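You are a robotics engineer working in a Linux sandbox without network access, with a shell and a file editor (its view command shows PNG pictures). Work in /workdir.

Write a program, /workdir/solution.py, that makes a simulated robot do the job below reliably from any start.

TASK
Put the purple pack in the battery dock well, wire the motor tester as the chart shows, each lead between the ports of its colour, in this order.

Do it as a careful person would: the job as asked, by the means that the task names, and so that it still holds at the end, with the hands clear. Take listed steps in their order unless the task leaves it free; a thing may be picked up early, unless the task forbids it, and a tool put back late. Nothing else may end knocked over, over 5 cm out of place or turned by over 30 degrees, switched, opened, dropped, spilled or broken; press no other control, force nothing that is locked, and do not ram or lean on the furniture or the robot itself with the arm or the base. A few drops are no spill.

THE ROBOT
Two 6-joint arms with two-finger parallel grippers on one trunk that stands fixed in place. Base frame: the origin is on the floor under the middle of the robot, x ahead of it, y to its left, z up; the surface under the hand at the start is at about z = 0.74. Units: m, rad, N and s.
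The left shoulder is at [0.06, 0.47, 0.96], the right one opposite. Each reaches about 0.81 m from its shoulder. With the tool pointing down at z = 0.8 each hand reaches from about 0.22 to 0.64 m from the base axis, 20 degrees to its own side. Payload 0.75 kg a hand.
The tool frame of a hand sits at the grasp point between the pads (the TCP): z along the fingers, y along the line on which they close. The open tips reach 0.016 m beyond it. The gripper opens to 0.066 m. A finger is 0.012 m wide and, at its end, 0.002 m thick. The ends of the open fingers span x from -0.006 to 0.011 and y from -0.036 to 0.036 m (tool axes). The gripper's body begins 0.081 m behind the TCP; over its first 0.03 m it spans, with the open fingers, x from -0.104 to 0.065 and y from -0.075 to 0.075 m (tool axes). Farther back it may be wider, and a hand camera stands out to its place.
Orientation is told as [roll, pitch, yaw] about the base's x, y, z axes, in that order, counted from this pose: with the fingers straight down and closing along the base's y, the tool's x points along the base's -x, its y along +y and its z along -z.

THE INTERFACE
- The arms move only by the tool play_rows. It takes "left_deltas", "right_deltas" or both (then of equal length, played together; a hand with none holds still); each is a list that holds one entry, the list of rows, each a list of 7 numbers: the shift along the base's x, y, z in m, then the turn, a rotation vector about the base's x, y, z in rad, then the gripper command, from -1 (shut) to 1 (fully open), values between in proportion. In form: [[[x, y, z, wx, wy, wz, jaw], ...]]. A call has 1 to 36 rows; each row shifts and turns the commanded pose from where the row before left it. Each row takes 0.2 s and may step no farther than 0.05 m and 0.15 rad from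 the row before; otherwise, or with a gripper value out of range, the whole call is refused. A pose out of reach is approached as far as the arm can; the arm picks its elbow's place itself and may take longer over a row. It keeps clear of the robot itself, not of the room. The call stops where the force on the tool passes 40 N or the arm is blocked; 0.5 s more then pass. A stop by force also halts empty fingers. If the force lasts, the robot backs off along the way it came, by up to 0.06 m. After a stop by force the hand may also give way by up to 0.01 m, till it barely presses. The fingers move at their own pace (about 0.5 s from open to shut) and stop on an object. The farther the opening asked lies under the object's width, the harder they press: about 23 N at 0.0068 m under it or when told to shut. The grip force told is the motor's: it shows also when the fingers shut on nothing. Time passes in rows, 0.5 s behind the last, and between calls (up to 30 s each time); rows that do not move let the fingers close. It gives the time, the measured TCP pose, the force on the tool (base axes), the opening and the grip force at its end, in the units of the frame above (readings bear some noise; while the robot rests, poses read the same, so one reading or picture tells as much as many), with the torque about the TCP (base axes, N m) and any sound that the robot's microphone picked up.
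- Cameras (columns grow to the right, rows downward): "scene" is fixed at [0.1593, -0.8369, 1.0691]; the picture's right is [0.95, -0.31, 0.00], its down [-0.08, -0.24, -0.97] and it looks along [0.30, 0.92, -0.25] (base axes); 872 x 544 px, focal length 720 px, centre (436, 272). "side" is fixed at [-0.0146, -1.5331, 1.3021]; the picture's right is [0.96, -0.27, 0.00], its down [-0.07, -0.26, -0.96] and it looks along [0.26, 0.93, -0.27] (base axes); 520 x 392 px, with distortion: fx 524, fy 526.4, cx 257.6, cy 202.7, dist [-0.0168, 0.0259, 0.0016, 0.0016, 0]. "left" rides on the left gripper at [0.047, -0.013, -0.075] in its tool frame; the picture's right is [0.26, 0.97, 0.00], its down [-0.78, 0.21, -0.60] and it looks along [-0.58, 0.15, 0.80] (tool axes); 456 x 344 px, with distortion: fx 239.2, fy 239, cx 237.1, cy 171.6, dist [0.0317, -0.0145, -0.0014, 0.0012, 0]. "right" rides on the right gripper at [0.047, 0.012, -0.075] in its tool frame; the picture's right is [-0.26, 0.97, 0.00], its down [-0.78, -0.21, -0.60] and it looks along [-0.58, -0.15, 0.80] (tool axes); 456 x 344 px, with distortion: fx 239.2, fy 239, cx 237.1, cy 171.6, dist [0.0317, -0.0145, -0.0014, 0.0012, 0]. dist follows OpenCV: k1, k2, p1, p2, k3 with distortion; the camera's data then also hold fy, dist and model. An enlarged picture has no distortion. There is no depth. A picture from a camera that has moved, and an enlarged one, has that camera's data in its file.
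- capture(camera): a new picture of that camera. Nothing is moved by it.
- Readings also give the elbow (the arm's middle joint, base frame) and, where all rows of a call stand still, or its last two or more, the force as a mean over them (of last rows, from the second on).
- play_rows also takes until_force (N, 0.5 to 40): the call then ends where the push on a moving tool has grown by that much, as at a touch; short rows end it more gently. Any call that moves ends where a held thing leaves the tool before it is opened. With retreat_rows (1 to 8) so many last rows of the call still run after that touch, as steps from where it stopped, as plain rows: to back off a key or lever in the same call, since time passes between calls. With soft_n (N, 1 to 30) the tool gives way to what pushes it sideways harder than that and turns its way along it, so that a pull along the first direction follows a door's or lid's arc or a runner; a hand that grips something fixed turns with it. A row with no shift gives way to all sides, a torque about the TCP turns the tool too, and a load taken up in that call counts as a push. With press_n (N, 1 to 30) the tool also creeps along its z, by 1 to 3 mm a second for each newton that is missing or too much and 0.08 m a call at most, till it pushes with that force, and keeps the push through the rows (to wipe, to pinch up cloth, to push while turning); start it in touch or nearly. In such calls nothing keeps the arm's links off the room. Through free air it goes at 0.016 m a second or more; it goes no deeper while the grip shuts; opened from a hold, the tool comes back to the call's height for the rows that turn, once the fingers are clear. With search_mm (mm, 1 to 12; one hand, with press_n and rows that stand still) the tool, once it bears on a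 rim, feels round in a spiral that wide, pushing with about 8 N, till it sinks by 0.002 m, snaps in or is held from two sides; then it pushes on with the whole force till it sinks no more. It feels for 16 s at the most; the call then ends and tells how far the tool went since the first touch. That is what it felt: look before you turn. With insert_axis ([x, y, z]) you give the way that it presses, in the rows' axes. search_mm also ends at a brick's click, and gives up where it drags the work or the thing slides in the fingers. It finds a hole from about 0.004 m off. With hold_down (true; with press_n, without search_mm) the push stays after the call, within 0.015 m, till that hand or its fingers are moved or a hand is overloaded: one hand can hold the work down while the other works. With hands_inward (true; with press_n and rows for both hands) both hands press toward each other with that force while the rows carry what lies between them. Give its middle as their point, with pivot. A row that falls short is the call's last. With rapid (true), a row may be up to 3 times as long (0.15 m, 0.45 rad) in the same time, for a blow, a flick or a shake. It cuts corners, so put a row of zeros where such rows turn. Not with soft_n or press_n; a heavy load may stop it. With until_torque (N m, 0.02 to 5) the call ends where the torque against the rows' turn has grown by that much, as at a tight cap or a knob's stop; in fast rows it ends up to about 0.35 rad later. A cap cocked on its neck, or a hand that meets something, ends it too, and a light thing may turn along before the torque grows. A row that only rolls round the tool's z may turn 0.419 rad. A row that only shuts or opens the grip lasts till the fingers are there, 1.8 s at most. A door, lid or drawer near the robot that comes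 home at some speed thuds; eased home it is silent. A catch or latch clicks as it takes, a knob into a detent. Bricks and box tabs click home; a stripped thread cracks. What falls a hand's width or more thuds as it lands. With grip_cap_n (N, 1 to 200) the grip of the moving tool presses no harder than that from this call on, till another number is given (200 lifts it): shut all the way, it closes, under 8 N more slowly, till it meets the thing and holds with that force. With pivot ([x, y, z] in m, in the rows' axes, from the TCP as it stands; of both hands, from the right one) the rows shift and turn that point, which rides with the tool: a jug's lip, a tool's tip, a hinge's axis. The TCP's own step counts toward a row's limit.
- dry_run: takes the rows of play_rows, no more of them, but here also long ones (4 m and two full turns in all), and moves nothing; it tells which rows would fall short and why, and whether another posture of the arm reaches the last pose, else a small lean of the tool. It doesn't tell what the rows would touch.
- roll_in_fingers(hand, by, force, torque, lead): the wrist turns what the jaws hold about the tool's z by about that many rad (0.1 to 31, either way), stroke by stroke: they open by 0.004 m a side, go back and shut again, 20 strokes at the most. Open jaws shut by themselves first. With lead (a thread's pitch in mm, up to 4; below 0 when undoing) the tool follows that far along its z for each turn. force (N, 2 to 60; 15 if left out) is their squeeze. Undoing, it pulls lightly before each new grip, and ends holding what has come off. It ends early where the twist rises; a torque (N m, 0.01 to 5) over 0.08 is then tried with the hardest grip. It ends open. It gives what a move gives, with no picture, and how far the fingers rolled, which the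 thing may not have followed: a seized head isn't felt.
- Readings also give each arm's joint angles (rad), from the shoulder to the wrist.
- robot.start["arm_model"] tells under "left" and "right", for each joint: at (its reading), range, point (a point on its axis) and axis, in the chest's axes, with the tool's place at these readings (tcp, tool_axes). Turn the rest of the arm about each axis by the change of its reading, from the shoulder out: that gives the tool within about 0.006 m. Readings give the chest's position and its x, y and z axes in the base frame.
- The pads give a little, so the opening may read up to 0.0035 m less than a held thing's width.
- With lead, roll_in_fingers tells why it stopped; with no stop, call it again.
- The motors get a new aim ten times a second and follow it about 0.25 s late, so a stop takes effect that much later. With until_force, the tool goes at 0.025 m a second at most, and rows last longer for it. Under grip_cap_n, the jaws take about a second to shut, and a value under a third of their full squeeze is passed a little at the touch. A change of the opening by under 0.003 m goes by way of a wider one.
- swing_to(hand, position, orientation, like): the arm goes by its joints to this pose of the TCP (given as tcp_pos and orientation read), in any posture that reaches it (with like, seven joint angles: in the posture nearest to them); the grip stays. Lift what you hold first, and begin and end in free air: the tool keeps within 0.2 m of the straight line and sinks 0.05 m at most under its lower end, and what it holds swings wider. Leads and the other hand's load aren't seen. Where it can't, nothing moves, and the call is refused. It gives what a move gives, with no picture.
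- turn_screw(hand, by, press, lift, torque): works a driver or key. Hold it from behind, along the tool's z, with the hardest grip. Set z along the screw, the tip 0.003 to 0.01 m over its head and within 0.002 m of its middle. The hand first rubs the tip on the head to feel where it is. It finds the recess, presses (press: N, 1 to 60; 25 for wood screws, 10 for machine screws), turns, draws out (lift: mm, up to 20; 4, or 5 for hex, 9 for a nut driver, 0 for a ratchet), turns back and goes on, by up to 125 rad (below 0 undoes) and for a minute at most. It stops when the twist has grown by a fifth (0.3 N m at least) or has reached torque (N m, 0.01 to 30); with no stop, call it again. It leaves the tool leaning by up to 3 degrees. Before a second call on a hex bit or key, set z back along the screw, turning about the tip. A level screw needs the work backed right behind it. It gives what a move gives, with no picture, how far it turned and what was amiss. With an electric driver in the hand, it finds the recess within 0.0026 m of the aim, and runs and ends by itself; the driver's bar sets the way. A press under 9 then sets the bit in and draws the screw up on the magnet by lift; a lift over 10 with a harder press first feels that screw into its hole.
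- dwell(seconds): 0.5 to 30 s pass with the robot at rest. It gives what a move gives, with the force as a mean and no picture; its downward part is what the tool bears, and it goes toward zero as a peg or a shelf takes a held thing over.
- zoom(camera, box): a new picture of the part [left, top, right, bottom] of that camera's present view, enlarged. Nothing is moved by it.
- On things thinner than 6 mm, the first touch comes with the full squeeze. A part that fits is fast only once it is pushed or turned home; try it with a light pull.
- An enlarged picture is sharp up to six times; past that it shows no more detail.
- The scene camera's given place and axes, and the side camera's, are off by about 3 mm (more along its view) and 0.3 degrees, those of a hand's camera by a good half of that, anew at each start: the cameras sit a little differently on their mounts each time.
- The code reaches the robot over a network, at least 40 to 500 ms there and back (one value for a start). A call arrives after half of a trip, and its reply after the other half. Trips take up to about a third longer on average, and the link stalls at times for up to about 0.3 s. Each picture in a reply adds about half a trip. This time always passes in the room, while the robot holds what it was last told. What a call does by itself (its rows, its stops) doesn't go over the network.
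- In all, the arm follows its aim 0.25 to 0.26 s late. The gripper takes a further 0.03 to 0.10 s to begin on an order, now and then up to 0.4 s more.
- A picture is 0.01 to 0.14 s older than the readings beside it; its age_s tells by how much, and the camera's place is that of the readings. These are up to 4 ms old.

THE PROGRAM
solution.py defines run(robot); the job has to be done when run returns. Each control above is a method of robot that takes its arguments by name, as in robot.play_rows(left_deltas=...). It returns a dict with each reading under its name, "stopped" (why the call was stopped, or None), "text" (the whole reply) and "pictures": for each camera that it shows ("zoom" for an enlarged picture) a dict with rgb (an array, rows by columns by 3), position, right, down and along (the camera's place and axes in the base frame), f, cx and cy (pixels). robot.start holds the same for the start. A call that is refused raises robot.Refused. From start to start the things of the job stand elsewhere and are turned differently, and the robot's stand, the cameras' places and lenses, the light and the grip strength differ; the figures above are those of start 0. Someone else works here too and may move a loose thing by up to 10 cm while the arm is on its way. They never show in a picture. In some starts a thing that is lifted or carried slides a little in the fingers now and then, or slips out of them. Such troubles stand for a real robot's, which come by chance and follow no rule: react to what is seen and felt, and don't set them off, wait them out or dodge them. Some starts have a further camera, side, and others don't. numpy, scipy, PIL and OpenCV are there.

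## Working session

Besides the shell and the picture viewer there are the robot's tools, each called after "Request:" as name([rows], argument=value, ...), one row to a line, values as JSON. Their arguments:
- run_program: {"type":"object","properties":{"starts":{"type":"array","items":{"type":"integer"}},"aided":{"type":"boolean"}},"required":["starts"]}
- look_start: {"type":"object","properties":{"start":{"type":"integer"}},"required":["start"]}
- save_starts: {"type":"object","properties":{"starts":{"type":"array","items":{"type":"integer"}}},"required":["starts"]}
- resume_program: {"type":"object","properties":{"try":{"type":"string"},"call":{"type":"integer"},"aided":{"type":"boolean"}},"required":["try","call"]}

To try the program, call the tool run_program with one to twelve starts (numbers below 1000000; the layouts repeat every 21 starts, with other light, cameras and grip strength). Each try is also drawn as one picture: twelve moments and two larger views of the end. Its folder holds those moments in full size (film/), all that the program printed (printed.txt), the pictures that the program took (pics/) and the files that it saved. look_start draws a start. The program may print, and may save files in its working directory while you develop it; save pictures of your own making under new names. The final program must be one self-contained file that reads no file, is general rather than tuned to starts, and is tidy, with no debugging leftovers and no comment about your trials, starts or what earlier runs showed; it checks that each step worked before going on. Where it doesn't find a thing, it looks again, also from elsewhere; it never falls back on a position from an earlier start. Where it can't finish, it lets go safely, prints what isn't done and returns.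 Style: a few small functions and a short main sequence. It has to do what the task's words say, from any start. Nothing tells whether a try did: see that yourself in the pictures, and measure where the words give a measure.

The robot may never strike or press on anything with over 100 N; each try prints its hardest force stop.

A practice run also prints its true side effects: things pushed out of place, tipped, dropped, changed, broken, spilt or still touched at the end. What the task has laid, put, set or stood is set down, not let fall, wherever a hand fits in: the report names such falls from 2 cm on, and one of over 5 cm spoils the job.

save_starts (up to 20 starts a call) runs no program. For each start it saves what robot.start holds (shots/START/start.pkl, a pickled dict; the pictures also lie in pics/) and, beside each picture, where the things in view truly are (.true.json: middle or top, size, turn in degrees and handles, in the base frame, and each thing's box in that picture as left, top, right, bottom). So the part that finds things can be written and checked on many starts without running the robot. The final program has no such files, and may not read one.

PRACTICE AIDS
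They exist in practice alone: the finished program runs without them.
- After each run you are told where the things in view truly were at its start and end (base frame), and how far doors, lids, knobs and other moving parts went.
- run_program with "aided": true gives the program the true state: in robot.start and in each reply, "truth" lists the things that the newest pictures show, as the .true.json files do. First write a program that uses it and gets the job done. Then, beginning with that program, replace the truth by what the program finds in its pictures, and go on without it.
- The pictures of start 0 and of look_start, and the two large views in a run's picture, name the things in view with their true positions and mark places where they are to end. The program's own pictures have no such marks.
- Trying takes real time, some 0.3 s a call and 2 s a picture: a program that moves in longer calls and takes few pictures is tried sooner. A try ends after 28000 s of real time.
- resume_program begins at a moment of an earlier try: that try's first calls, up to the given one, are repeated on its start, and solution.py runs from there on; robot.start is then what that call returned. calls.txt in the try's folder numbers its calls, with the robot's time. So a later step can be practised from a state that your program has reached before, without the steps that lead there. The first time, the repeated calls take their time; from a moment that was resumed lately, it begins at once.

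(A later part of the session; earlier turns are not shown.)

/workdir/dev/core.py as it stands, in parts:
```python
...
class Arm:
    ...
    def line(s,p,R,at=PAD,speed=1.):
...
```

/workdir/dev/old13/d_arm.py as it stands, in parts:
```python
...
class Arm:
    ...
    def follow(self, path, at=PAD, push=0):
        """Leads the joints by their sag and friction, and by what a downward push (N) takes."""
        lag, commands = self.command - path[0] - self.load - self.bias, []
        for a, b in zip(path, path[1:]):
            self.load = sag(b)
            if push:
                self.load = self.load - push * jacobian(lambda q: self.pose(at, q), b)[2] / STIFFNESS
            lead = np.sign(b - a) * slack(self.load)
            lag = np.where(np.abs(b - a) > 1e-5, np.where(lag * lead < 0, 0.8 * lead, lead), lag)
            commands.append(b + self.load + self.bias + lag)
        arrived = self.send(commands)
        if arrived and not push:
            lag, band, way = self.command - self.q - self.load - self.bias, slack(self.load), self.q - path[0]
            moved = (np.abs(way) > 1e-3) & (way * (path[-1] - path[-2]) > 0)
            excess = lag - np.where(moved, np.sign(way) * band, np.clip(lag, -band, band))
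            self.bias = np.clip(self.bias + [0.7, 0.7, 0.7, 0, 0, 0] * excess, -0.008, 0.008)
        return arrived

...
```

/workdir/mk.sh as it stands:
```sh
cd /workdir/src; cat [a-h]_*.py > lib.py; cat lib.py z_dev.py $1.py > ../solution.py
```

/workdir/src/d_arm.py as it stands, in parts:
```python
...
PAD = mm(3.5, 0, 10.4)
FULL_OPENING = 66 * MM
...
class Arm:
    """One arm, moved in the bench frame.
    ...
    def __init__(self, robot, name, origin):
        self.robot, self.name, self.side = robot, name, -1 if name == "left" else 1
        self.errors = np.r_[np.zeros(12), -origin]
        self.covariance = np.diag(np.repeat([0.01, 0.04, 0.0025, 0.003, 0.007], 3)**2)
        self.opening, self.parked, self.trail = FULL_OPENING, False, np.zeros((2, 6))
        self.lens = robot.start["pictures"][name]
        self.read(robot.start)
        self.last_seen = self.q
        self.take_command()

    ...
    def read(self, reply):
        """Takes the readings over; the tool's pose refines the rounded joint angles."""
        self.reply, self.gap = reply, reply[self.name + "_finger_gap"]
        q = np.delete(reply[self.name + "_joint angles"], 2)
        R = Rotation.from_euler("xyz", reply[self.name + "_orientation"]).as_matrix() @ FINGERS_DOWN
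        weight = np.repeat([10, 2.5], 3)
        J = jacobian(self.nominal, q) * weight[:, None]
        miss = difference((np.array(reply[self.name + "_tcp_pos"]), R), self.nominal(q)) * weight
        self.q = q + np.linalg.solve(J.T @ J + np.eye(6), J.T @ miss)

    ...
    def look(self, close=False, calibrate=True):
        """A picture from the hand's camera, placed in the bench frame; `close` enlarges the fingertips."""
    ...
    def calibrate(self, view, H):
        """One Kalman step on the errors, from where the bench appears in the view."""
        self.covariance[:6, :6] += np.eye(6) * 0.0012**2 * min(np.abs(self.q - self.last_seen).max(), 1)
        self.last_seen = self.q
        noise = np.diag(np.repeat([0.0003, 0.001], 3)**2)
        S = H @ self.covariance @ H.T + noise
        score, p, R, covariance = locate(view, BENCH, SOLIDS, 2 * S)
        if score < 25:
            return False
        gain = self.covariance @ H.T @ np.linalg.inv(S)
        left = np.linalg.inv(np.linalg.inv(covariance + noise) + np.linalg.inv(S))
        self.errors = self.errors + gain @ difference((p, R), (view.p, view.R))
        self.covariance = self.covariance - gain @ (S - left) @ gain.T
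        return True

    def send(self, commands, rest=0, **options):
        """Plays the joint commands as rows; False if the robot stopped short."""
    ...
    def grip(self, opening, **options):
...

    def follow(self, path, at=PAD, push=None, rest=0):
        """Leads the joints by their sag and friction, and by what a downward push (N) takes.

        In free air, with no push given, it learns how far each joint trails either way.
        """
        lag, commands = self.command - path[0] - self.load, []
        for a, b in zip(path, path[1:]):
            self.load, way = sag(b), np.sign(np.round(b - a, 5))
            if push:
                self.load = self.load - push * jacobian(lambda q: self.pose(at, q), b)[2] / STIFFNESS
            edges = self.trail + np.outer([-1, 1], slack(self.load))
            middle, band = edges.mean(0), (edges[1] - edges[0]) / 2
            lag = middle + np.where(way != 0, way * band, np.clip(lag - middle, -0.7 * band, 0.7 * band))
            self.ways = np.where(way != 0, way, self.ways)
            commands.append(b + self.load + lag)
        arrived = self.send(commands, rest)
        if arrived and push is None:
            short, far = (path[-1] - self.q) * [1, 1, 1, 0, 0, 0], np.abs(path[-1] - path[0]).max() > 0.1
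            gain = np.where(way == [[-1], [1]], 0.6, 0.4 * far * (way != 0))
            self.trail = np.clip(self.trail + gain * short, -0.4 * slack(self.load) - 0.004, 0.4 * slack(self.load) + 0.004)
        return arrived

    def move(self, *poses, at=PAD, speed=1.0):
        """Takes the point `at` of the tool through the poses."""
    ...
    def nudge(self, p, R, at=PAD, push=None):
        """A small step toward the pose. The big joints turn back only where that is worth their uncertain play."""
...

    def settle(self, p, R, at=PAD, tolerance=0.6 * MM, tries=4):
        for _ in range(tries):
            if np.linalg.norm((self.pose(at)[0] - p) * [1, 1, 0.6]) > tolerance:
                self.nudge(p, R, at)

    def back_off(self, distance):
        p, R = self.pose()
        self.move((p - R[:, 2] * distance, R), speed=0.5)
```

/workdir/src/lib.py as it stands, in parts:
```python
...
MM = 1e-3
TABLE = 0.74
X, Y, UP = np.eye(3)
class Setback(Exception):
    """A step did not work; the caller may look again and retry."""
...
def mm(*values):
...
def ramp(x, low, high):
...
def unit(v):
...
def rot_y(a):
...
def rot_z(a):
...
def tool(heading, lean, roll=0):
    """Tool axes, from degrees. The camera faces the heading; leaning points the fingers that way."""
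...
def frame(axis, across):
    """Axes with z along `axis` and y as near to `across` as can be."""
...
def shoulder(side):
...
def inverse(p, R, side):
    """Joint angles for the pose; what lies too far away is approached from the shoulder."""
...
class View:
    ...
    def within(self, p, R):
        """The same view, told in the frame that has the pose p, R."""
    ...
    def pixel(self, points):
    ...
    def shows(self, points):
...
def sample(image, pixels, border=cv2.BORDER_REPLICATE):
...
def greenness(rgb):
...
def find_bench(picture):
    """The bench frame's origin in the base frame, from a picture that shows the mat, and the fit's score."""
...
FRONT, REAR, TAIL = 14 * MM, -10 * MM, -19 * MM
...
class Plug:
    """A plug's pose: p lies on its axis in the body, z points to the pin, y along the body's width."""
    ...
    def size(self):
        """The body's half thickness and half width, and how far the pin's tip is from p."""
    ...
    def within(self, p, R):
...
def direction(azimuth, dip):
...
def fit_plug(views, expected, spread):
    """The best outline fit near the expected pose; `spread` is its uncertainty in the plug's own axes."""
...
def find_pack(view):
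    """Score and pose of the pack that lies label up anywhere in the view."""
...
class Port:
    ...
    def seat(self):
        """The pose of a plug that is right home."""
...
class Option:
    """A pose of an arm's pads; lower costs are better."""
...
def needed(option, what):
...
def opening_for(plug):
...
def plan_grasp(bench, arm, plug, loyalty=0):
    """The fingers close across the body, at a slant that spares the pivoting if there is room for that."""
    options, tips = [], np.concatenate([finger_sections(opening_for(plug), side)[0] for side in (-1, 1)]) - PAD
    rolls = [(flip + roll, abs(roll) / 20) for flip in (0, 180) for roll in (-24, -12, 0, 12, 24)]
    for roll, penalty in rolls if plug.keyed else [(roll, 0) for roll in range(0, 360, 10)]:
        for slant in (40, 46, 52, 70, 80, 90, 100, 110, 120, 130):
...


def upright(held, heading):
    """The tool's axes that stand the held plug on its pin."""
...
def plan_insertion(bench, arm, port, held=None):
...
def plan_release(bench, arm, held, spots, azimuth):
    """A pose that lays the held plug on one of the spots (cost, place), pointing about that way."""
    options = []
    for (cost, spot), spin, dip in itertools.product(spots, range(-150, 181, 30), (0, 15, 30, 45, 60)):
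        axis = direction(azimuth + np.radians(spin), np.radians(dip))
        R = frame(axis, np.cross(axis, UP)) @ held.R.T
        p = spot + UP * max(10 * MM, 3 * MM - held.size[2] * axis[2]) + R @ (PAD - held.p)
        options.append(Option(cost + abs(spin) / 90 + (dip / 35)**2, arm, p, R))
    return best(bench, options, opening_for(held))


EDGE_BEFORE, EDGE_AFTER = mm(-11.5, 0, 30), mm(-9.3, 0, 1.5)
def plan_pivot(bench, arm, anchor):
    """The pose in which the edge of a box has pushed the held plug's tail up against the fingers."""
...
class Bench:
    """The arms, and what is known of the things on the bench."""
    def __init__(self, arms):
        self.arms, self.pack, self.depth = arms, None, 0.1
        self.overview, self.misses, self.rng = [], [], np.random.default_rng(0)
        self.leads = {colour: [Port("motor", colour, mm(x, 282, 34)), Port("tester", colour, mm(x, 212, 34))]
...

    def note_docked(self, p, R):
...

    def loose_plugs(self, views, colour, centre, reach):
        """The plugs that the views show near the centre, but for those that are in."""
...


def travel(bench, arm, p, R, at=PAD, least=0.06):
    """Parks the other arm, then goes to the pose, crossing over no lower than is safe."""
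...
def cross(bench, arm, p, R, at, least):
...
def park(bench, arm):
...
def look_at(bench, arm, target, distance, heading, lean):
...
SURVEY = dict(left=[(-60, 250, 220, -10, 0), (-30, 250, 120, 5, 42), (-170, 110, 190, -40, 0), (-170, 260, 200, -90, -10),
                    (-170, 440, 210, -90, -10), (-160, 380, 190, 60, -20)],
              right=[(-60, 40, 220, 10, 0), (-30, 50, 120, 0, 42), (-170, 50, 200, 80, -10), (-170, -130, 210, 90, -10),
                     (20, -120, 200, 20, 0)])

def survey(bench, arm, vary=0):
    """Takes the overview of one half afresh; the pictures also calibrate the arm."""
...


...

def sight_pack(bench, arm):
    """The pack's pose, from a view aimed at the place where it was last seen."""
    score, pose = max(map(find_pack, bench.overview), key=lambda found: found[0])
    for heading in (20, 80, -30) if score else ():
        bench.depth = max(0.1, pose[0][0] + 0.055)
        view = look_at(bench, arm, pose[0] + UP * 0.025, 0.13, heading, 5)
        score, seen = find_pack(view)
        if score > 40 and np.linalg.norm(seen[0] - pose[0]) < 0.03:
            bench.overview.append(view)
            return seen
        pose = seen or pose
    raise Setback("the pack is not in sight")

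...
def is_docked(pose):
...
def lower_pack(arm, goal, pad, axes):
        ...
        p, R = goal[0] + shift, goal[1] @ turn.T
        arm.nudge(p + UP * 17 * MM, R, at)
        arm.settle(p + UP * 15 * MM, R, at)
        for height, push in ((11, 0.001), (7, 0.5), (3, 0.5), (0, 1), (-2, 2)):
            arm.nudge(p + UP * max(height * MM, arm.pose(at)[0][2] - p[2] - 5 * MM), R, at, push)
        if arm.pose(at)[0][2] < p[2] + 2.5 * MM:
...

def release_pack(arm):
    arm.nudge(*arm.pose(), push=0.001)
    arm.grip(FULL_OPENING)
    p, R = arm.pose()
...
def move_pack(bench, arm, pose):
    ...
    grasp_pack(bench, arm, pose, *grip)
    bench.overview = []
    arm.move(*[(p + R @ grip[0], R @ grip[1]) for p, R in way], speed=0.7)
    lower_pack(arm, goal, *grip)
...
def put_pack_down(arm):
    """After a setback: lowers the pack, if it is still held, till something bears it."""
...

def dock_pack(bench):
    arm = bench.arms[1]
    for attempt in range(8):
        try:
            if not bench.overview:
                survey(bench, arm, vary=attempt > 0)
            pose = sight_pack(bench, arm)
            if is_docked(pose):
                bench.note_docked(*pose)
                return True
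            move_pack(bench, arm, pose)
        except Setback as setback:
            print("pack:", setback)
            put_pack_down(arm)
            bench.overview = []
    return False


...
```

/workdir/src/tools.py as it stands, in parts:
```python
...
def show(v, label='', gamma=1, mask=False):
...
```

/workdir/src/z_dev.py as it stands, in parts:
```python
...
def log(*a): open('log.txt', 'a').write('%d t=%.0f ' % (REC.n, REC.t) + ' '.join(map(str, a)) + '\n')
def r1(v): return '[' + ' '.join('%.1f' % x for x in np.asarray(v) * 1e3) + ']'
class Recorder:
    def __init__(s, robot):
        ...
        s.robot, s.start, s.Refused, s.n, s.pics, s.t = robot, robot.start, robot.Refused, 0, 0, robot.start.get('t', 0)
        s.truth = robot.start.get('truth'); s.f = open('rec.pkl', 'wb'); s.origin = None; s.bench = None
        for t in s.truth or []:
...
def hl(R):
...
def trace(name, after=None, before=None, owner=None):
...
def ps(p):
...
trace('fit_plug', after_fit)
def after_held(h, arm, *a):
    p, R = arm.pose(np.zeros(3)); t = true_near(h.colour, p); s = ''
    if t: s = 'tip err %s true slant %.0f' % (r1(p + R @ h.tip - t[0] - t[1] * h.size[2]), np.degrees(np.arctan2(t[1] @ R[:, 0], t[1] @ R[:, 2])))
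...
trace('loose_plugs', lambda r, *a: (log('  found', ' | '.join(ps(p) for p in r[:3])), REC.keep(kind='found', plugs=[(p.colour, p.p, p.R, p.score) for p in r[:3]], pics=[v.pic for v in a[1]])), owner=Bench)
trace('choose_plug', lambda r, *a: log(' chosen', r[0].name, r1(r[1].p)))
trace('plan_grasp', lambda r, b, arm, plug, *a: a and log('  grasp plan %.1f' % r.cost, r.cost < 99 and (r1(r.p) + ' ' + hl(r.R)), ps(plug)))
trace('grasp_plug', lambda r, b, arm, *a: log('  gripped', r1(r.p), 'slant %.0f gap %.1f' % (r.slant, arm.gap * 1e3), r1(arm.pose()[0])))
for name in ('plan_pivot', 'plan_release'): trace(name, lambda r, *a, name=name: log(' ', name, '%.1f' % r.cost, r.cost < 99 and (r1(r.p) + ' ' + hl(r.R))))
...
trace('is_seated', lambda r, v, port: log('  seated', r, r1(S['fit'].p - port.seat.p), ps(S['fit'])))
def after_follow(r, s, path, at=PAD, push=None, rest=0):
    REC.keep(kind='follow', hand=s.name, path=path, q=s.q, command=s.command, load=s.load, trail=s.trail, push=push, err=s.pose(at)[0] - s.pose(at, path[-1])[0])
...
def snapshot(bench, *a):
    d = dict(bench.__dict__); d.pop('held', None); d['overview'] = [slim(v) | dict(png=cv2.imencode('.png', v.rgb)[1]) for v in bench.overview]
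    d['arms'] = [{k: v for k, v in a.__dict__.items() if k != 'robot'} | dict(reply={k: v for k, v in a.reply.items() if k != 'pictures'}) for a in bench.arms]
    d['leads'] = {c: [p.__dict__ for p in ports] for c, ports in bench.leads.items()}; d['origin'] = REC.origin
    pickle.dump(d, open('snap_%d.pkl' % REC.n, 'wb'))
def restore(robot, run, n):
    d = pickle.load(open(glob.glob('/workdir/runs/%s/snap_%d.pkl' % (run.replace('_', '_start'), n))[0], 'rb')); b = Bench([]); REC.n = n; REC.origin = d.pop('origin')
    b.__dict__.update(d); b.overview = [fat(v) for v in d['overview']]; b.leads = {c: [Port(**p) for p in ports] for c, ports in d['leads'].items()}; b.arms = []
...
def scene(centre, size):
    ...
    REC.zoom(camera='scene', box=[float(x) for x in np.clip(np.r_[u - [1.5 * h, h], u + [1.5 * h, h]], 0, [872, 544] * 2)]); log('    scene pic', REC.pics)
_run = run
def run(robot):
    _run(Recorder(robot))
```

```bash
cd /workdir/src; python3 - <<'E'
s=open('d_arm.py').read()
s=s.replace('''        self.opening, self.parked, self.trail = FULL_OPENING, False, np.zeros((2, 6))
''','''        self.opening, self.held, self.parked = FULL_OPENING, None, False
        self.trail, self.sounds, self.fixes = np.zeros((2, 6)), [], 0
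''')
s=s.replace('''        q = np.delete(reply[self.name + "_joint angles"], 2)
''','''        self.sounds += [word for word in ("snap", "pop") if word in str(reply.get("heard"))]
        q = np.delete(reply[self.name + "_joint angles"], 2)
''')
s=s.replace('''        self.covariance[:6, :6] += np.eye(6) * 0.0012**2 * min(np.abs(self.q - self.last_seen).max(), 1)
''','''        self.covariance[:6, :6] += np.eye(6) * 0.0012**2 * np.clip(np.abs(self.q - self.last_seen).max(), 0.1, 1)
''')
s=s.replace('''        if score < 25:
            return False
''','''        if score < (25 if self.fixes < 3 else 10):
            return False
        self.fixes += 1
''')
s=s.replace("def follow(self, path, at=PAD, push=None, rest=0):","def follow(self, path, at=PAD, push=None):").replace("self.send(commands, rest)\n        if arrived","self.send(commands)\n        if arrived")
s=s.replace('''    def back_off(self''','''    def shift(self, p, at):
        """Takes the point `at` to p and leaves the commanded orientation alone; exact while no joint turns back."""
        self.send([inverse(self.aim[0] + p - self.pose(at)[0], self.aim[1], self.side)])

    def descend(self, p, R, at):
        """Comes down to the pose on a slope, along which each joint keeps turning one way."""
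        outward = unit((p - self.errors[12:] - shoulder(self.side)) * [1, 1, 0])
        slope = [(p + (outward + self.side * np.cross(UP, outward)) * aside + UP * height, R)
                 for aside, height in mm((4.5, 11), (2.6, 6), (1.3, 3.5), (0.4, 1.5), (0, 0))]
        self.move(*slope[:2], at=at, speed=0.5)
        for point, _ in slope[2:]:
            self.shift(point, at)

    def back_off(self''')
open('d_arm.py','w').write(s)

s=open('e_plan.py').read()
s=s.replace('''    rolls = [(flip + roll, abs(roll) / 20) for flip in (0, 180) for roll in (-24, -12, 0, 12, 24)]
''','''    rolls = [(side + roll, abs(roll) / 20 + side % 180 / 25) for side in range(0, 360, 90) for roll in (-24, -12, 0, 12, 24)]
''')
s=s.replace('''    for (cost, spot), spin, dip in itertools.product(spots, range(-150, 181, 30), (0, 15, 30, 45, 60)):
        axis = direction(azimuth + np.radians(spin), np.radians(dip))
        R = frame(axis, np.cross(axis, UP)) @ held.R.T
        p = spot + UP * max(10 * MM, 3 * MM - held.size[2] * axis[2]) + R @ (PAD - held.p)
        options.append(Option(cost + abs(spin) / 90 + (dip / 35)**2, arm, p, R))
''','''    rolls = (0, -40, 40, 140, 220) if held.keyed else (0,)
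    for (cost, spot), spin, dip, roll in itertools.product(spots, range(-150, 181, 30), (0, 15, 30, 45, 60), rolls):
        axis = direction(azimuth + np.radians(spin), np.radians(dip))
        R = frame(axis, np.cross(axis, UP)) @ rot_z(np.radians(roll)) @ held.R.T
        p = spot + UP * max(12 * MM, 3 * MM - held.size[2] * axis[2]) + R @ (PAD - held.p)
        options.append(Option(cost + abs(spin) / 90 + (dip / 35)**2 + 3 * (roll != 0), arm, p, R))
''')
open('e_plan.py','w').write(s)

s=open('f_job.py').read()
s=s.replace("self.overview, self.misses, self.rng = [], [], np.random.default_rng(0)","self.overview, self.hint, self.misses, self.rng = [], None, [], np.random.default_rng(0)")
s=s.replace('''    def loose_plugs(self''','''    def anchor(self, colour):
        """Where the cable leaves the lead's plug that is in, if one is."""
        return next((port.seat.p - UP * TAIL for port in self.leads[colour] if port.filled), None)

    def loose_plugs(self''')
open('f_job.py','w').write(s)

s=open('g_pack.py').read()
s=s.replace('''        arm.nudge(p + UP * 17 * MM, R, at)
        arm.settle(p + UP * 15 * MM, R, at)
        for height, push in ((11, 0.001), (7, 0.5), (3, 0.5), (0, 1), (-2, 2)):
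''','''        arm.descend(p + UP * 13.5 * MM, R, at)
        arm.shift(p + UP * 9 * MM, at)
        for height, push in ((5, 0.5), (1, 0.5), (-1, 1), (-2, 2)):
''')
s=s.replace("push=0.001","push=0")
s=s.replace('''    bench.overview = []
    arm.move(*[(p + R''','''    arm.move(*[(p + R''')
s=s.replace('''    release_pack(arm)
    bench.overview = [arm.look()]
''','''    release_pack(arm)
    return arm.look()
''')
s=s.replace('''def sight_pack(bench, arm):
    """The pack's pose, from a view aimed at the place where it was last seen."""
    score, pose = max(map(find_pack, bench.overview), key=lambda found: found[0])
''','''def sight_pack(bench, arm, views):
    """The pack's pose, from a new view aimed at the place where these views show it."""
    score, pose = max(map(find_pack, views), key=lambda found: found[0])
''')
s=s.replace('''        view = look_at(bench, arm, pose[0] + UP * 0.025, 0.13, heading, 5)
        score, seen = find_pack(view)
        if score > 40 and np.linalg.norm(seen[0] - pose[0]) < 0.03:
            bench.overview.append(view)
            return seen
''','''        score, seen = find_pack(look_at(bench, arm, pose[0] + UP * 0.025, 0.13, heading, 5))
        if score > 40 and np.linalg.norm(seen[0] - pose[0]) < 0.03:
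            return seen
''')
a=s.index("def dock_pack")
s=s[:a]+'''def dock_pack(bench):
    arm, views = bench.arms[1], []
    for attempt in range(8):
        try:
            pose = sight_pack(bench, arm, views or survey(bench, arm, vary=attempt > 0))
            if is_docked(pose):
                bench.note_docked(*pose)
                return True
            views = [move_pack(bench, arm, pose)]
        except Setback as setback:
            print("pack:", setback)
            put_pack_down(arm)
            views = []
    return False


'''
open('g_pack.py','w').write(s)

s=open('f_job.py').read()
a=s.index("def survey")
s=s[:a]+'''def survey(bench, arm, vary):
    """Takes the overview of one half afresh; the pictures also calibrate the arm."""
    spots = SURVEY[arm.name] + vary * bench.rng.uniform(-1, 1, 5) * [40, 40, 20, 35, 8]
    views = [look_at(bench, arm, mm(x, y, 0), distance * MM, heading, lean) for x, y, distance, heading, lean in spots]
    bench.overview = [view for view in bench.overview if view.hand != arm.name] + views
    return views


'''
open('f_job.py','w').write(s)
E
cat > h_leads.py <<'E'
# ---------------------------------------------------------------- finding a plug

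MIDDLE = mm(-120, 170, 0)


def clutter(views, places):
    """How little of the bare mat the views show at these places, from 0 to 1."""
    seen = np.array([view.shows(places) for view in views])
    bare = np.array([sample(greenness(view.rgb), view.pixel(places)) for view in views])
    return 1 - ((bare * seen).sum(0) / (seen.sum(0) + 0.01)).mean()


def rate_plugs(bench, views, colour, wanted):
    """Cost, arm and plug for each loose plug that the views show; the wanted arm is preferred."""
    anchor, beside = bench.anchor(colour), mm(*itertools.product((-17, -13, -9, 9, 13, 17), (-6, 0, 6)))
    for plug in bench.loose_plugs(views, colour, *((MIDDLE, 0.5) if anchor is None else (anchor, 0.22)))[:4]:
        places = plug.p + beside @ [unit(np.cross(plug.axis, UP)), plug.axis]
        misses = sum(np.linalg.norm(plug.p - place) < 0.02 for place in bench.misses)
        cost = 4 * clutter(views, places) + 2 * misses + 12 * ramp(plug.score, 0.45, 0.2)
        for arm in bench.arms if plug.score > 0.22 else []:
            yield cost + plan_grasp(bench, arm, plug).cost + 3.5 * (arm is not wanted), arm, plug


def look_around(bench, target, looks):
    """Views of the target by the arm that gets there best; a look is distance, heading and lean."""
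    arm = min(bench.arms, key=lambda arm: arm.side * (target[1] - arm.errors[13]) + 0.08 * arm.parked)
    spin = len(bench.misses) and bench.rng.uniform(-20, 20)
    return [look_at(bench, arm, target, distance, heading * arm.side + spin, lean) for distance, heading, lean in looks]


def searches(bench, colour):
    """Ever wider sets of views in which a loose plug of the colour may show."""
    yield bench.overview if bench.hint is None else look_around(bench, bench.hint, [(0.15, 75, 0), (0.13, -10, 0)])
    anchor = bench.anchor(colour)
    if anchor is not None:
        yield look_around(bench, anchor * [1, 1, 0] - X * 0.05, [(0.26, -15, 0), (0.24, 70, 0), (0.19, 10, 35)])
    for arm in sorted(bench.arms, key=lambda arm: arm.parked):
        survey(bench, arm, vary=True)
        yield bench.overview


def choose_plug(bench, colour, wanted):
    """The arm and the loose plug that promise the best grasp, and the views that show it."""
    choices = [(np.inf,)]
    for views in searches(bench, colour):
        choices += [(*choice, views) for choice in rate_plugs(bench, views, colour, wanted)]
        choice = min(choices, key=lambda choice: choice[0])
        if choice[0] < 10:
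            break
    if choice[0] == np.inf:
        raise Setback("no plug within reach" if choices[1:] else "no plug in sight")
    return choice[1:]


def follow_plug(bench, views, plug, reach):
    """The plug found anew in close views."""
    found = bench.loose_plugs(views, plug.colour, plug.p, reach)
    plug = max(found, key=lambda other: other.score - 3 * np.linalg.norm(other.p - plug.p), default=None)
    if plug is None or plug.score < 0.28:
        raise Setback("the plug is not where it was")
    bench.hint = plug.p
    return plug


def fit_lying(views, plug):
    """The exact pose of a loose plug; a flat one may lie on any of its sides."""
    spread = np.r_[mm(1, 1, 1.5), 0.06, 0.06, 0.25 if plug.keyed else 0.01]
    rolls = np.arange(4 if plug.keyed else 1) * np.pi / 4
    return max((fit_plug(views, Plug(plug.colour, plug.p, plug.R @ rot_z(roll)), spread) for roll in rolls),
               key=lambda fit: fit.score)


# ---------------------------------------------------------------- handling a plug

SLANTS = 37, 56


def heading_of(R):
    return np.degrees(np.arctan2(-R[0, 1], R[1, 1]))


def close_in(bench, arm, plug, views):
    """Brings the open fingers up to the plug with a look at each stage; gives its exact pose."""
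    if views is bench.overview:
        heading = heading_of(needed(plan_grasp(bench, arm, plug), "to grasp from").R)
        views = [look_at(bench, arm, plug.p, 0.1, heading - 65 * np.sign(heading - 25 * arm.side), 0)]
        seen = follow_plug(bench, views, plug, 0.12)
        plug = plug if np.linalg.norm(views[0].pixel(seen.p) - views[0].pixel(plug.p)) < 8 else seen
    arm.opening = opening_for(plug)
    for distance, loyalty in ((0.055, 0), (0.02, 0.5)):
        grasp = needed(plan_grasp(bench, arm, plug, loyalty), "to grasp from")
        travel(bench, arm, grasp.p - grasp.R[:, 2] * distance, grasp.R, least=grasp.p[2] + 0.7 * distance)
        views = [*views[-2:], arm.look(close=distance < 0.03)]
        plug = fit_lying(views, follow_plug(bench, views, plug, 0.025))
    return plug


def grasp_plug(bench, arm, plug, views):
    """Picks the plug up, and measures how it sits in the fingers."""
    bench.hint = plug.p
    bench.misses.append(plug.p)
    plug = close_in(bench, arm, plug, views)
    grasp = needed(plan_grasp(bench, arm, plug, 4), "to grasp from")
    arm.move(*[(grasp.p - grasp.R[:, 2] * distance, grasp.R) for distance in mm(13, 6)], speed=0.5)
    arm.settle(grasp.p - grasp.R[:, 2] * 4 * MM, grasp.R, tolerance=2 * MM, tries=2)
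    arm.nudge(grasp.p, grasp.R, push=0)
    arm.settle(grasp.p, grasp.R, tolerance=1.3 * MM, tries=2, push=0)
    held = plug.within(*arm.pose(np.zeros(3)))
    arm.grip(0, grip_cap_n=200)
    if not 2 * held.size[0] - 3 * MM < arm.gap < 2 * held.size[1] + 0.2 * MM:
        raise Setback("the fingers have not shut on the plug alone")
    on_edge = arm.gap < 2 * held.size[1] - 4 * MM
    arm.held = Plug(plug.colour, held.p * [1, 0, 1], rot_y(np.radians(held.slant)) @ rot_z(on_edge * np.pi / 2))
    arm.move((arm.pose()[0] + UP * 0.035, arm.pose()[1]), speed=0.6)
    measure_held(arm)


def measure_held(arm, play=0.15):
    """Measures the plug's pose in the fingers from a close view; `play` is how far it may have turned in them."""
    if not -3 * MM < arm.gap - 2 * arm.held.size[1] < 0.2 * MM:
        raise Setback("the plug is not squarely between the fingers")
    view = arm.look(close=True)
    view = view.within(*view.tool)
    view.free = np.ones_like(view.free)
    expected = Plug(arm.held.colour, arm.held.p * [1, 0, 1], rot_y(np.radians(arm.held.slant)))
    held = fit_plug([view], expected, np.r_[mm(2, 1, 3), 0.02, play, 0.04])
    if held.score < 0.25:
        raise Setback("the plug cannot be made out in the fingers")
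    arm.held = held
    if not -6 * MM < (PAD - held.p) @ held.axis < 5 * MM:
        raise Setback("the plug is held too near its end")


def pivot(bench, arm):
    """Lowers the loosely held plug's tail onto a box's edge, which tips it toward the fingers' line."""
    pose = needed(plan_pivot(bench, arm, bench.anchor(arm.held.colour)), "to pivot in")
    edge = pose.p + pose.R @ (EDGE_AFTER + mm(0, 0, 5) - PAD), pose.R
    travel(bench, arm, *edge, at=EDGE_BEFORE, least=0.05)
    arm.look()
    arm.settle(*edge, EDGE_BEFORE - mm(0, 0, 4), tolerance=1.2 * MM)
    arm.grip(0, grip_cap_n=8)
    for share in np.linspace(0.3, 1, 7):
        arm.nudge(*edge, EDGE_BEFORE + (EDGE_AFTER - EDGE_BEFORE) * share, push=0)
    arm.grip(0, grip_cap_n=200)
    arm.move(*[(edge[0] + pose.R @ mm(x, 0, -z), pose.R) for x, z in ((8, 1), (20, 40))], at=EDGE_AFTER, speed=0.5)
    turn = rot_y(np.radians(50 - arm.held.slant))
    arm.held = Plug(arm.held.colour, PAD + turn @ (arm.held.p - PAD), turn @ arm.held.R)
    measure_held(arm, 0.25)


def lay_down(bench, arm, places, azimuth):
    """Lays the held plug on the barest of the places, pointing about that way."""
    patch = mm(*itertools.product(range(-24, 25, 8), range(-30, 31, 10), [0]))
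    spots = sorted(((6 * clutter(bench.overview, place + patch), place) for place in places), key=lambda spot: spot[0])
    pose = needed(plan_release(bench, arm, arm.held, spots[:3], azimuth), "to lay the plug down in")
    travel(bench, arm, pose.p + UP * 0.012, pose.R, least=0.07)
    arm.move((pose.p, pose.R), speed=0.3)
    arm.grip(opening_for(arm.held))
    arm.held, bench.hint = None, pose.p * [1, 1, 0]
    arm.back_off(0.05)


def lay_between_arms(bench, arm):
    places = [np.array([x, arm.side * y, TABLE]) + arm.errors[12:] for x in (0.3, 0.33, 0.36, 0.39) for y in (0.02, 0.07)]
    lay_down(bench, arm, np.array(places) * [1, 1, 0], arm.side * np.pi / 2)


def lay_before(bench, arm, anchor):
    azimuths = np.pi + np.array([-0.4, -0.2, 0, 0.2, 0.4])
    lay_down(bench, arm, anchor * [1, 1, 0] + 0.15 * direction(azimuths, 0 * azimuths), np.pi)


def let_go(bench):
    """After a setback: lays a held plug down, and opens the fingers."""
    for arm in bench.arms:
        try:
            if arm.held and arm.gap > 5 * MM:
                anchor = bench.anchor(arm.held.colour)
                arm.move((arm.pose()[0] + UP * 0.025, arm.pose()[1]), speed=0.4)
                lay_between_arms(bench, arm) if anchor is None else lay_before(bench, arm, anchor)
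        except Setback as setback:
            print("letting go:", setback)
        if arm.opening == 0:
            arm.grip(0.024, grip_cap_n=200)
        arm.held = None


# ---------------------------------------------------------------- plugging in

def trail_lead(bench, arm, port):
    """Lifts the lead clear of the others and lays its far plug down before the port, off to the arm's side."""
    landing = np.array([-0.165, port.p[1] - 0.075 * arm.side, 0])
    hang, R = landing + mm(-10, 48 * arm.side, 205), tool(-80 * arm.side, 0)
    travel(bench, arm, hang + UP * 0.02, R, least=0.225)
    halfway = landing + unit((port.p - landing) * [1, 1, 0]) * 0.075 + UP * 0.115
    arm.move((hang, R), (halfway, tool(-50 * arm.side, 20)), speed=0.5)
    bench.hint = landing + unit((port.p - landing) * [1, 1, 0]) * max(port.p[0], 0)


def find_hole(arm, port, heading):
    """Dips the pin into the port; after a miss it tries the places around."""
    tip, R = arm.held.tip, upright(arm.held, heading)
    for shift in mm((0, 0), (1.4, 0), (-1.4, 0), (0, 1.4), (0, -1.4), (2.8, 0), (-2.8, 0)):
        p = port.p + rot_z(np.radians(heading)) @ np.r_[shift, 0]
        arm.descend(p + UP * 1.5 * MM, R, tip)
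        arm.shift(p - UP * 3 * MM, tip)
        for push in (1.5, 4):
            arm.nudge(np.r_[arm.pose(tip)[0][:2], p[2] - 4.5 * MM], arm.pose()[1], tip, push)
            if arm.pose(tip)[0][2] < p[2] - 2.8 * MM:
                return
        arm.nudge(*arm.pose(), push=0)
    raise Setback("the pin does not find the port")


def press_home(arm, port, heading):
    """Pushes harder step by step till the plug snaps in."""
    tip, R, force = arm.held.tip, upright(arm.held, heading), 2
    for _ in range(24):
        before = arm.pose(tip)[0][2]
        arm.nudge(np.r_[port.p[:2], before - 2.5 * MM], R, tip, force)
        sunk = before - arm.pose(tip)[0][2]
        if "snap" in arm.sounds or force > 21:
            break
        force = force + 2.5 if sunk < MM else max(force - 2, 1) if sunk > 3.5 * MM else force
    arm.nudge(np.r_[port.p[:2], arm.pose(tip)[0][2] - MM], R, tip, force)
    arm.nudge(*arm.pose(), push=0)


def is_seated(view, port):
    plug = fit_plug([view], port.seat, np.r_[mm(0.4, 0.4, 3), 0.02, 0.02, 0.03])
    return plug.score > 0.25 and abs(plug.p[2] - port.seat.p[2]) < 1.6 * MM


def insert(bench, arm, port):
    heading = heading_of(needed(plan_insertion(bench, arm, port, arm.held), "to plug in from").R)
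    travel(bench, arm, port.p + UP * 0.022, upright(arm.held, heading), at=arm.held.tip, least=0.056)
    arm.look()
    measure_held(arm)
    arm.move((port.p + UP * 11 * MM, upright(arm.held, heading)), at=arm.held.tip, speed=0.4)
    measure_held(arm, 0.05)
    arm.sounds = []
    find_hole(arm, port, heading)
    press_home(arm, port, heading)
    arm.grip(2 * arm.held.size[1] + 7 * MM)
    arm.held = None
    arm.back_off(0.045)
    port.filled = is_seated(arm.look(close=True), port) or arm.sounds[-1:] == ["snap"]
    if not port.filled:
        bench.hint = port.p
        raise Setback("the plug is not right home")


# ---------------------------------------------------------------- wiring

def plug_in(bench, arm, port):
    """Brings a loose plug of the port's colour into it; one that only the other arm reaches is passed over."""
    for _ in range(4):
        taker, plug, views = choose_plug(bench, port.colour, arm)
        grasp_plug(bench, taker, plug, views)
        if taker is arm:
            break
        lay_between_arms(bench, taker)
    for _ in range(2):
        if arm.held and arm.held.slant > SLANTS[1]:
            pivot(bench, arm)
    if not (arm.held and SLANTS[0] < arm.held.slant < SLANTS[1] + 2):
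        raise Setback("the plug sits askew in the fingers")
    if bench.anchor(port.colour) is None:
        trail_lead(bench, arm, port)
    insert(bench, arm, port)
    bench.misses = []


def wire(bench, colour):
    ports, bench.hint, bench.misses = bench.leads[colour], None, []
    arm = min(bench.arms, key=lambda arm: sum(plan_insertion(bench, arm, port).cost for port in ports))
    ports.sort(key=lambda port: arm.side * port.p[1])
    for _ in range(SETBACKS):
        try:
            for port in ports:
                if not port.filled:
                    plug_in(bench, arm, port)
            return True
        except Setback as setback:
            print(f"{colour} lead, {port.name} port:", setback)
            let_go(bench)
    return False


SETBACKS = 4


def start_up(robot):
    origin, _ = find_bench(robot.start["pictures"]["scene"])
    return Bench([Arm(robot, name, origin) for name in ("left", "right")])


def run(robot):
    bench = start_up(robot)
    if dock_pack(bench):
        survey(bench, bench.arms[0], vary=False)
        for colour in bench.leads:
            wire(bench, colour)
    for arm in bench.arms:
        park(bench, arm)
E
python3 - <<'E'
s=open('d_arm.py').read()
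s=s.replace('''tolerance=0.6 * MM, tries=4):''','''tolerance=MM, tries=4, push=None):''').replace('''                self.nudge(p, R, at)
''','''                self.nudge(p, R, at, push)
''')
open('d_arm.py','w').write(s)
s=open('z_dev.py').read()
s=s.replace("def after_held(h, arm, *a):\n    p, R","def after_held(h, arm, *a):\n    h = arm.held; p, R")
s=s.replace("trace('choose_plug', lambda r, *a: log(' chosen', r[0].name, r1(r[1].p)))","trace('choose_plug', lambda r, *a: log(' chosen', r[0].name, r1(r[1].p)))\ntrace('fit_lying', lambda r, *a: log('  fit', ps(r)))")
s=s.replace("""a and log('  grasp plan %.1f' % r.cost, r.cost < 99 and (r1(r.p) + ' ' + hl(r.R)), ps(plug)))""","""log('  grasp plan', arm.name, '%.1f' % r.cost, r.cost < 99 and (r1(r.p) + ' ' + hl(r.R) + ' slant %.0f' % plug.within(r.p, r.R).slant)))""")
s=s.replace("trace('grasp_plug', lambda r, b, arm, *a: log('  gripped', r1(r.p), 'slant %.0f gap %.1f' % (r.slant, arm.gap * 1e3), r1(arm.pose()[0])))","trace('grip', lambda r, arm, o, **kw: log('   grip %.0f gap %.1f' % (o * 1e3, arm.gap * 1e3), r1(arm.pose()[0])), owner=Arm)\ntrace('shift', lambda r, s, p, at: log('      shift to', r1(p), 'off', r1(s.pose(at)[0] - p)), owner=Arm)\ntrace('find_hole', lambda r, arm, port, *a: log('  IN HOLE', r1(arm.pose(arm.held.tip)[0] - port.p)))\ntrace('press_home', lambda r, arm, port, *a: log('  HOME', r1(arm.pose(arm.held.tip)[0] - port.p + UP * (arm.held.size[2] - FRONT))))")
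s=s.replace("def after_follow(r, s, path, at=PAD, push=None, rest=0):","def after_follow(r, s, path, at=PAD, push=None):")
s=s.replace("d['arms'] = [{k: v for k, v in a.__dict__.items() if k != 'robot'} | dict(","d['arms'] = [{k: v for k, v in a.__dict__.items() if k != 'robot'} | dict(held=None, ")
s=s.replace("s.origin = None; s.bench = None","s.origin = None; s.scene_pic = robot.start.get('pictures', {}).get('scene')")
s=s.replace("d['origin'] = REC.origin","d['origin'] = REC.origin; d['scene_pic'] = REC.scene_pic").replace("REC.origin = d.pop('origin')","REC.origin = d.pop('origin'); REC.scene_pic = d.pop('scene_pic')")
s=s.replace("_run = run\n","trace('start_up', lambda b, *a: REC.origin is None and setattr(REC, 'origin', -b.arms[0].errors[12:]))\n_run = run\n")
open('z_dev.py','w').write(s)
E
cat > x4.py <<'E'
SETBACKS = 3
trace('trail_lead', lambda r, b, arm, port: scene(port.p + mm(-90, 0, 50), .13))
trace('insert', lambda r, b, arm, port: scene(port.p + mm(-70, 0, 30), .12))
def run(robot):
    robot = Recorder(robot); bench = start_up(robot)
    if dock_pack(bench):
        survey(bench, bench.arms[0], vary=False)
        for c in ('white', 'orange'): wire(bench, c)
E
sh ../mk.sh x4; python3 -c "import ast;ast.parse(open('/workdir/solution.py').read())"; python3 -m pyflakes lib.py 2>&1 | head
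```

```text
python3.13: No module named pyflakes
```

Request:
run_program(starts=[1,2], aided=true)

```text
start 1: the program ran to its end; ended at 491 s after 303 calls; force stops 0; side effects: none; picture: runs/018_start1/film.png
truly, at the start (base frame, m): purple pack middle [0.521, -0.236, 0.752], turned -72.0 degrees; battery dock well top [0.542, -0.102, 0.744], turned -90.0 degrees; blue lead middle [0.454, 0.181, 0.743]; blue plug middle [0.442, 0.296, 0.746], turned 6.0 degrees; blue plug middle [0.457, 0.064, 0.746], turned -175.0 degrees; yellow lead middle [0.44, -0.174, 0.743]; yellow plug middle [0.428, -0.058, 0.746], turned 4.0 degrees; yellow plug middle [0.446, -0.29, 0.746], turned -176.0 degrees; orange lead middle [0.395, 0.206, 0.743]; orange plug middle [0.384, 0.322, 0.746], turned 3.0 degrees; orange plug middle [0.401, 0.089, 0.746], turned -176.0 degrees; white lead middle [0.341, -0.053, 0.743]; white plug middle [0.293, 0.05, 0.744], turned 23.0 degrees; white plug middle [0.383, -0.159, 0.744], turned -157.0 degrees; red lead middle [0.395, 0.309, 0.745]; red plug middle [0.387, 0.42, 0.746], turned 11.0 degrees
truly, at the end (base frame, m): purple pack middle [0.543, -0.101, 0.756], turned -90.0 degrees; battery dock well top [0.542, -0.102, 0.744], turned -90.0 degrees; blue lead middle [0.455, 0.181, 0.743]; blue plug middle [0.443, 0.296, 0.746], turned 9.0 degrees; blue plug middle [0.457, 0.064, 0.746], turned -176.0 degrees; yellow lead middle [0.44, -0.174, 0.743]; yellow plug middle [0.428, -0.058, 0.746], turned 7.0 degrees; yellow plug middle [0.446, -0.29, 0.746], turned -176.0 degrees; orange lead middle [0.561, 0.167, 0.821]; orange plug middle [0.558, 0.11, 0.784], turned 46.0 degrees; orange plug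 middle [0.558, 0.18, 0.784], turned 91.0 degrees; white lead middle [0.587, 0.204, 0.788]; white plug middle [0.59, 0.181, 0.787], turned 92.0 degrees; white plug middle [0.506, 0.241, 0.75], turned -107.0 degrees; red lead middle [0.385, 0.304, 0.743]; red plug middle [0.387, 0.417, 0.746], turned 4.0 degrees
white lead, tester port: the plug is not where it was
white lead, tester port: no plug within reach
white lead, tester port: no plug within reach

start 2: the program ran to its end; ended at 534 s after 305 calls; force stops 0; side effects: none; picture: runs/018_start2/film.png
truly, at the start (base frame, m): purple pack middle [0.511, -0.237, 0.752], turned -167.0 degrees; battery dock well top [0.542, -0.102, 0.744], turned -90.0 degrees; blue lead middle [0.451, 0.217, 0.743]; blue plug middle [0.445, 0.334, 0.746], turned 1.0 degrees; blue plug middle [0.451, 0.101, 0.746], turned -179.0 degrees; yellow lead middle [0.42, -0.078, 0.743]; yellow plug middle [0.413, 0.038, 0.746], turned 2.0 degrees; yellow plug middle [0.421, -0.195, 0.746], turned -178.0 degrees; orange lead middle [0.385, 0.26, 0.743]; orange plug middle [0.376, 0.376, 0.746], turned 3.0 degrees; orange plug middle [0.388, 0.144, 0.746], turned -177.0 degrees; white lead middle [0.365, -0.098, 0.743]; white plug middle [0.35, 0.015, 0.744], turned 6.0 degrees; white plug middle [0.374, -0.212, 0.744], turned -174.0 degrees; red lead middle [0.343, 0.312, 0.743]; red plug middle [0.338, 0.426, 0.746], turned 1.0 degrees
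truly, at the end (base frame, m): purple pack middle [0.541, -0.103, 0.756], turned -90.0 degrees; battery dock well top [0.542, -0.102, 0.744], turned -90.0 degrees; blue lead middle [0.453, 0.217, 0.743]; blue plug middle [0.445, 0.333, 0.746], turned 6.0 degrees; blue plug middle [0.451, 0.101, 0.746], turned -179.0 degrees; yellow lead middle [0.421, -0.078, 0.743]; yellow plug middle [0.413, 0.038, 0.746], turned 2.0 degrees; yellow plug middle [0.421, -0.194, 0.746], turned -179.0 degrees; orange lead middle [0.561, 0.166, 0.818]; orange plug middle [0.558, 0.11, 0.784], turned 17.0 degrees; orange plug middle [0.558, 0.18, 0.784], turned 101.0 degrees; white lead middle [0.586, 0.205, 0.787]; white plug middle [0.59, 0.181, 0.786], turned 92.0 degrees; white plug middle [0.506, 0.241, 0.75], turned -105.0 degrees; red lead middle [0.343, 0.312, 0.743]; red plug middle [0.338, 0.426, 0.746], turned 1.0 degrees
white lead, tester port: no pose to grasp from
white lead, tester port: no plug within reach
white lead, tester port: no plug within reach
```

```bash
cd /workdir; for d in runs/018*; do echo $d; cat $d/printed.txt | tail -12; grep "==\|SETBACK\|HOLE\|HOME\|seated\|!" $d/log.txt | cut -c1-150; done
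```

```text
runs/018_start1
white lead, tester port: the plug is not where it was
white lead, tester port: no plug within reach
white lead, tester port: no plug within reach
15 t=24 == PACK
54 t=77 == PLUG white motor left cpu 9
97 t=137   IN HOLE [0.1 -0.0 -3.8]
101 t=140    ! {'heard': 'snap'}
103 t=142   HOME [0.0 0.4 0.6]
106 t=145   seated True [0.0 0.8 -0.3] [48.0 282.8 47.7] az-71 dip89 s0.29 roll-1 err [-0.1 -0.2 -1.3] 2d
107 t=145 == PLUG white tester left cpu 27
143 t=228 ** SETBACK the plug is not where it was
143 t=228 == PLUG white tester left cpu 44
176 t=296 ** SETBACK no plug within reach
176 t=296 == PLUG white tester left cpu 60
210 t=368 ** SETBACK no plug within reach
210 t=368 == PLUG orange motor left cpu 75
239 t=427   IN HOLE [-0.2 0.5 -4.3]
246 t=433    ! {'heard': 'snap'}
248 t=434   HOME [-0.6 0.0 0.2]
251 t=437   seated True [0.0 0.6 0.5] [16.0 282.6 48.5] az-69 dip90 s0.62 err [-0.0 0.6 0.0] 1d
252 t=437 == PLUG orange tester left cpu 85
291 t=481   IN HOLE [-0.2 0.3 -4.3]
297 t=486    ! {'heard': 'snap'}
299 t=487   HOME [-0.3 -0.1 0.4]
302 t=490   seated True [-0.1 0.6 0.2] [15.9 212.6 48.2] az-82 dip89 s0.59 err [-0.1 0.7 -0.3] 2d
runs/018_start2
white lead, tester port: no pose to grasp from
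white lead, tester port: no plug within reach
white lead, tester port: no plug within reach
15 t=26 == PACK
52 t=91 == PLUG white motor left cpu 10
94 t=161   IN HOLE [-0.1 0.7 -3.5]
99 t=165    ! {'heard': 'snap'}
101 t=167   HOME [-1.7 0.8 -0.2]
104 t=170   seated False [-0.2 1.1 0.2] [47.8 283.1 48.2] az-85 dip88 s0.23 roll-2 err [-0.3 0.1 0.3] 3d
105 t=170 == PLUG white tester left cpu 28
141 t=256 ** SETBACK no pose to grasp from
141 t=256 == PLUG white tester left cpu 51
174 t=334 ** SETBACK no plug within reach
174 t=334 == PLUG white tester left cpu 66
208 t=410 ** SETBACK no plug within reach
208 t=410 == PLUG orange motor left cpu 80
236 t=457   IN HOLE [-0.5 0.0 -5.1]
242 t=462    ! {'heard': 'snap'}
244 t=464   HOME [-1.3 -0.4 -0.8]
247 t=467   seated True [-0.1 0.5 0.0] [15.9 282.5 48.0] az-59 dip90 s0.61 err [-0.2 0.5 -0.5] 1d
248 t=467 == PLUG orange tester left cpu 89
291 t=522   IN HOLE [0.3 0.2 -4.5]
299 t=529    ! {'heard': 'snap'}
301 t=531   HOME [-1.6 -0.3 -0.6]
304 t=534   seated True [0.1 0.5 -0.2] [16.1 212.5 47.8] az-70 dip89 s0.47 err [0.1 0.6 -0.7] 2d
```

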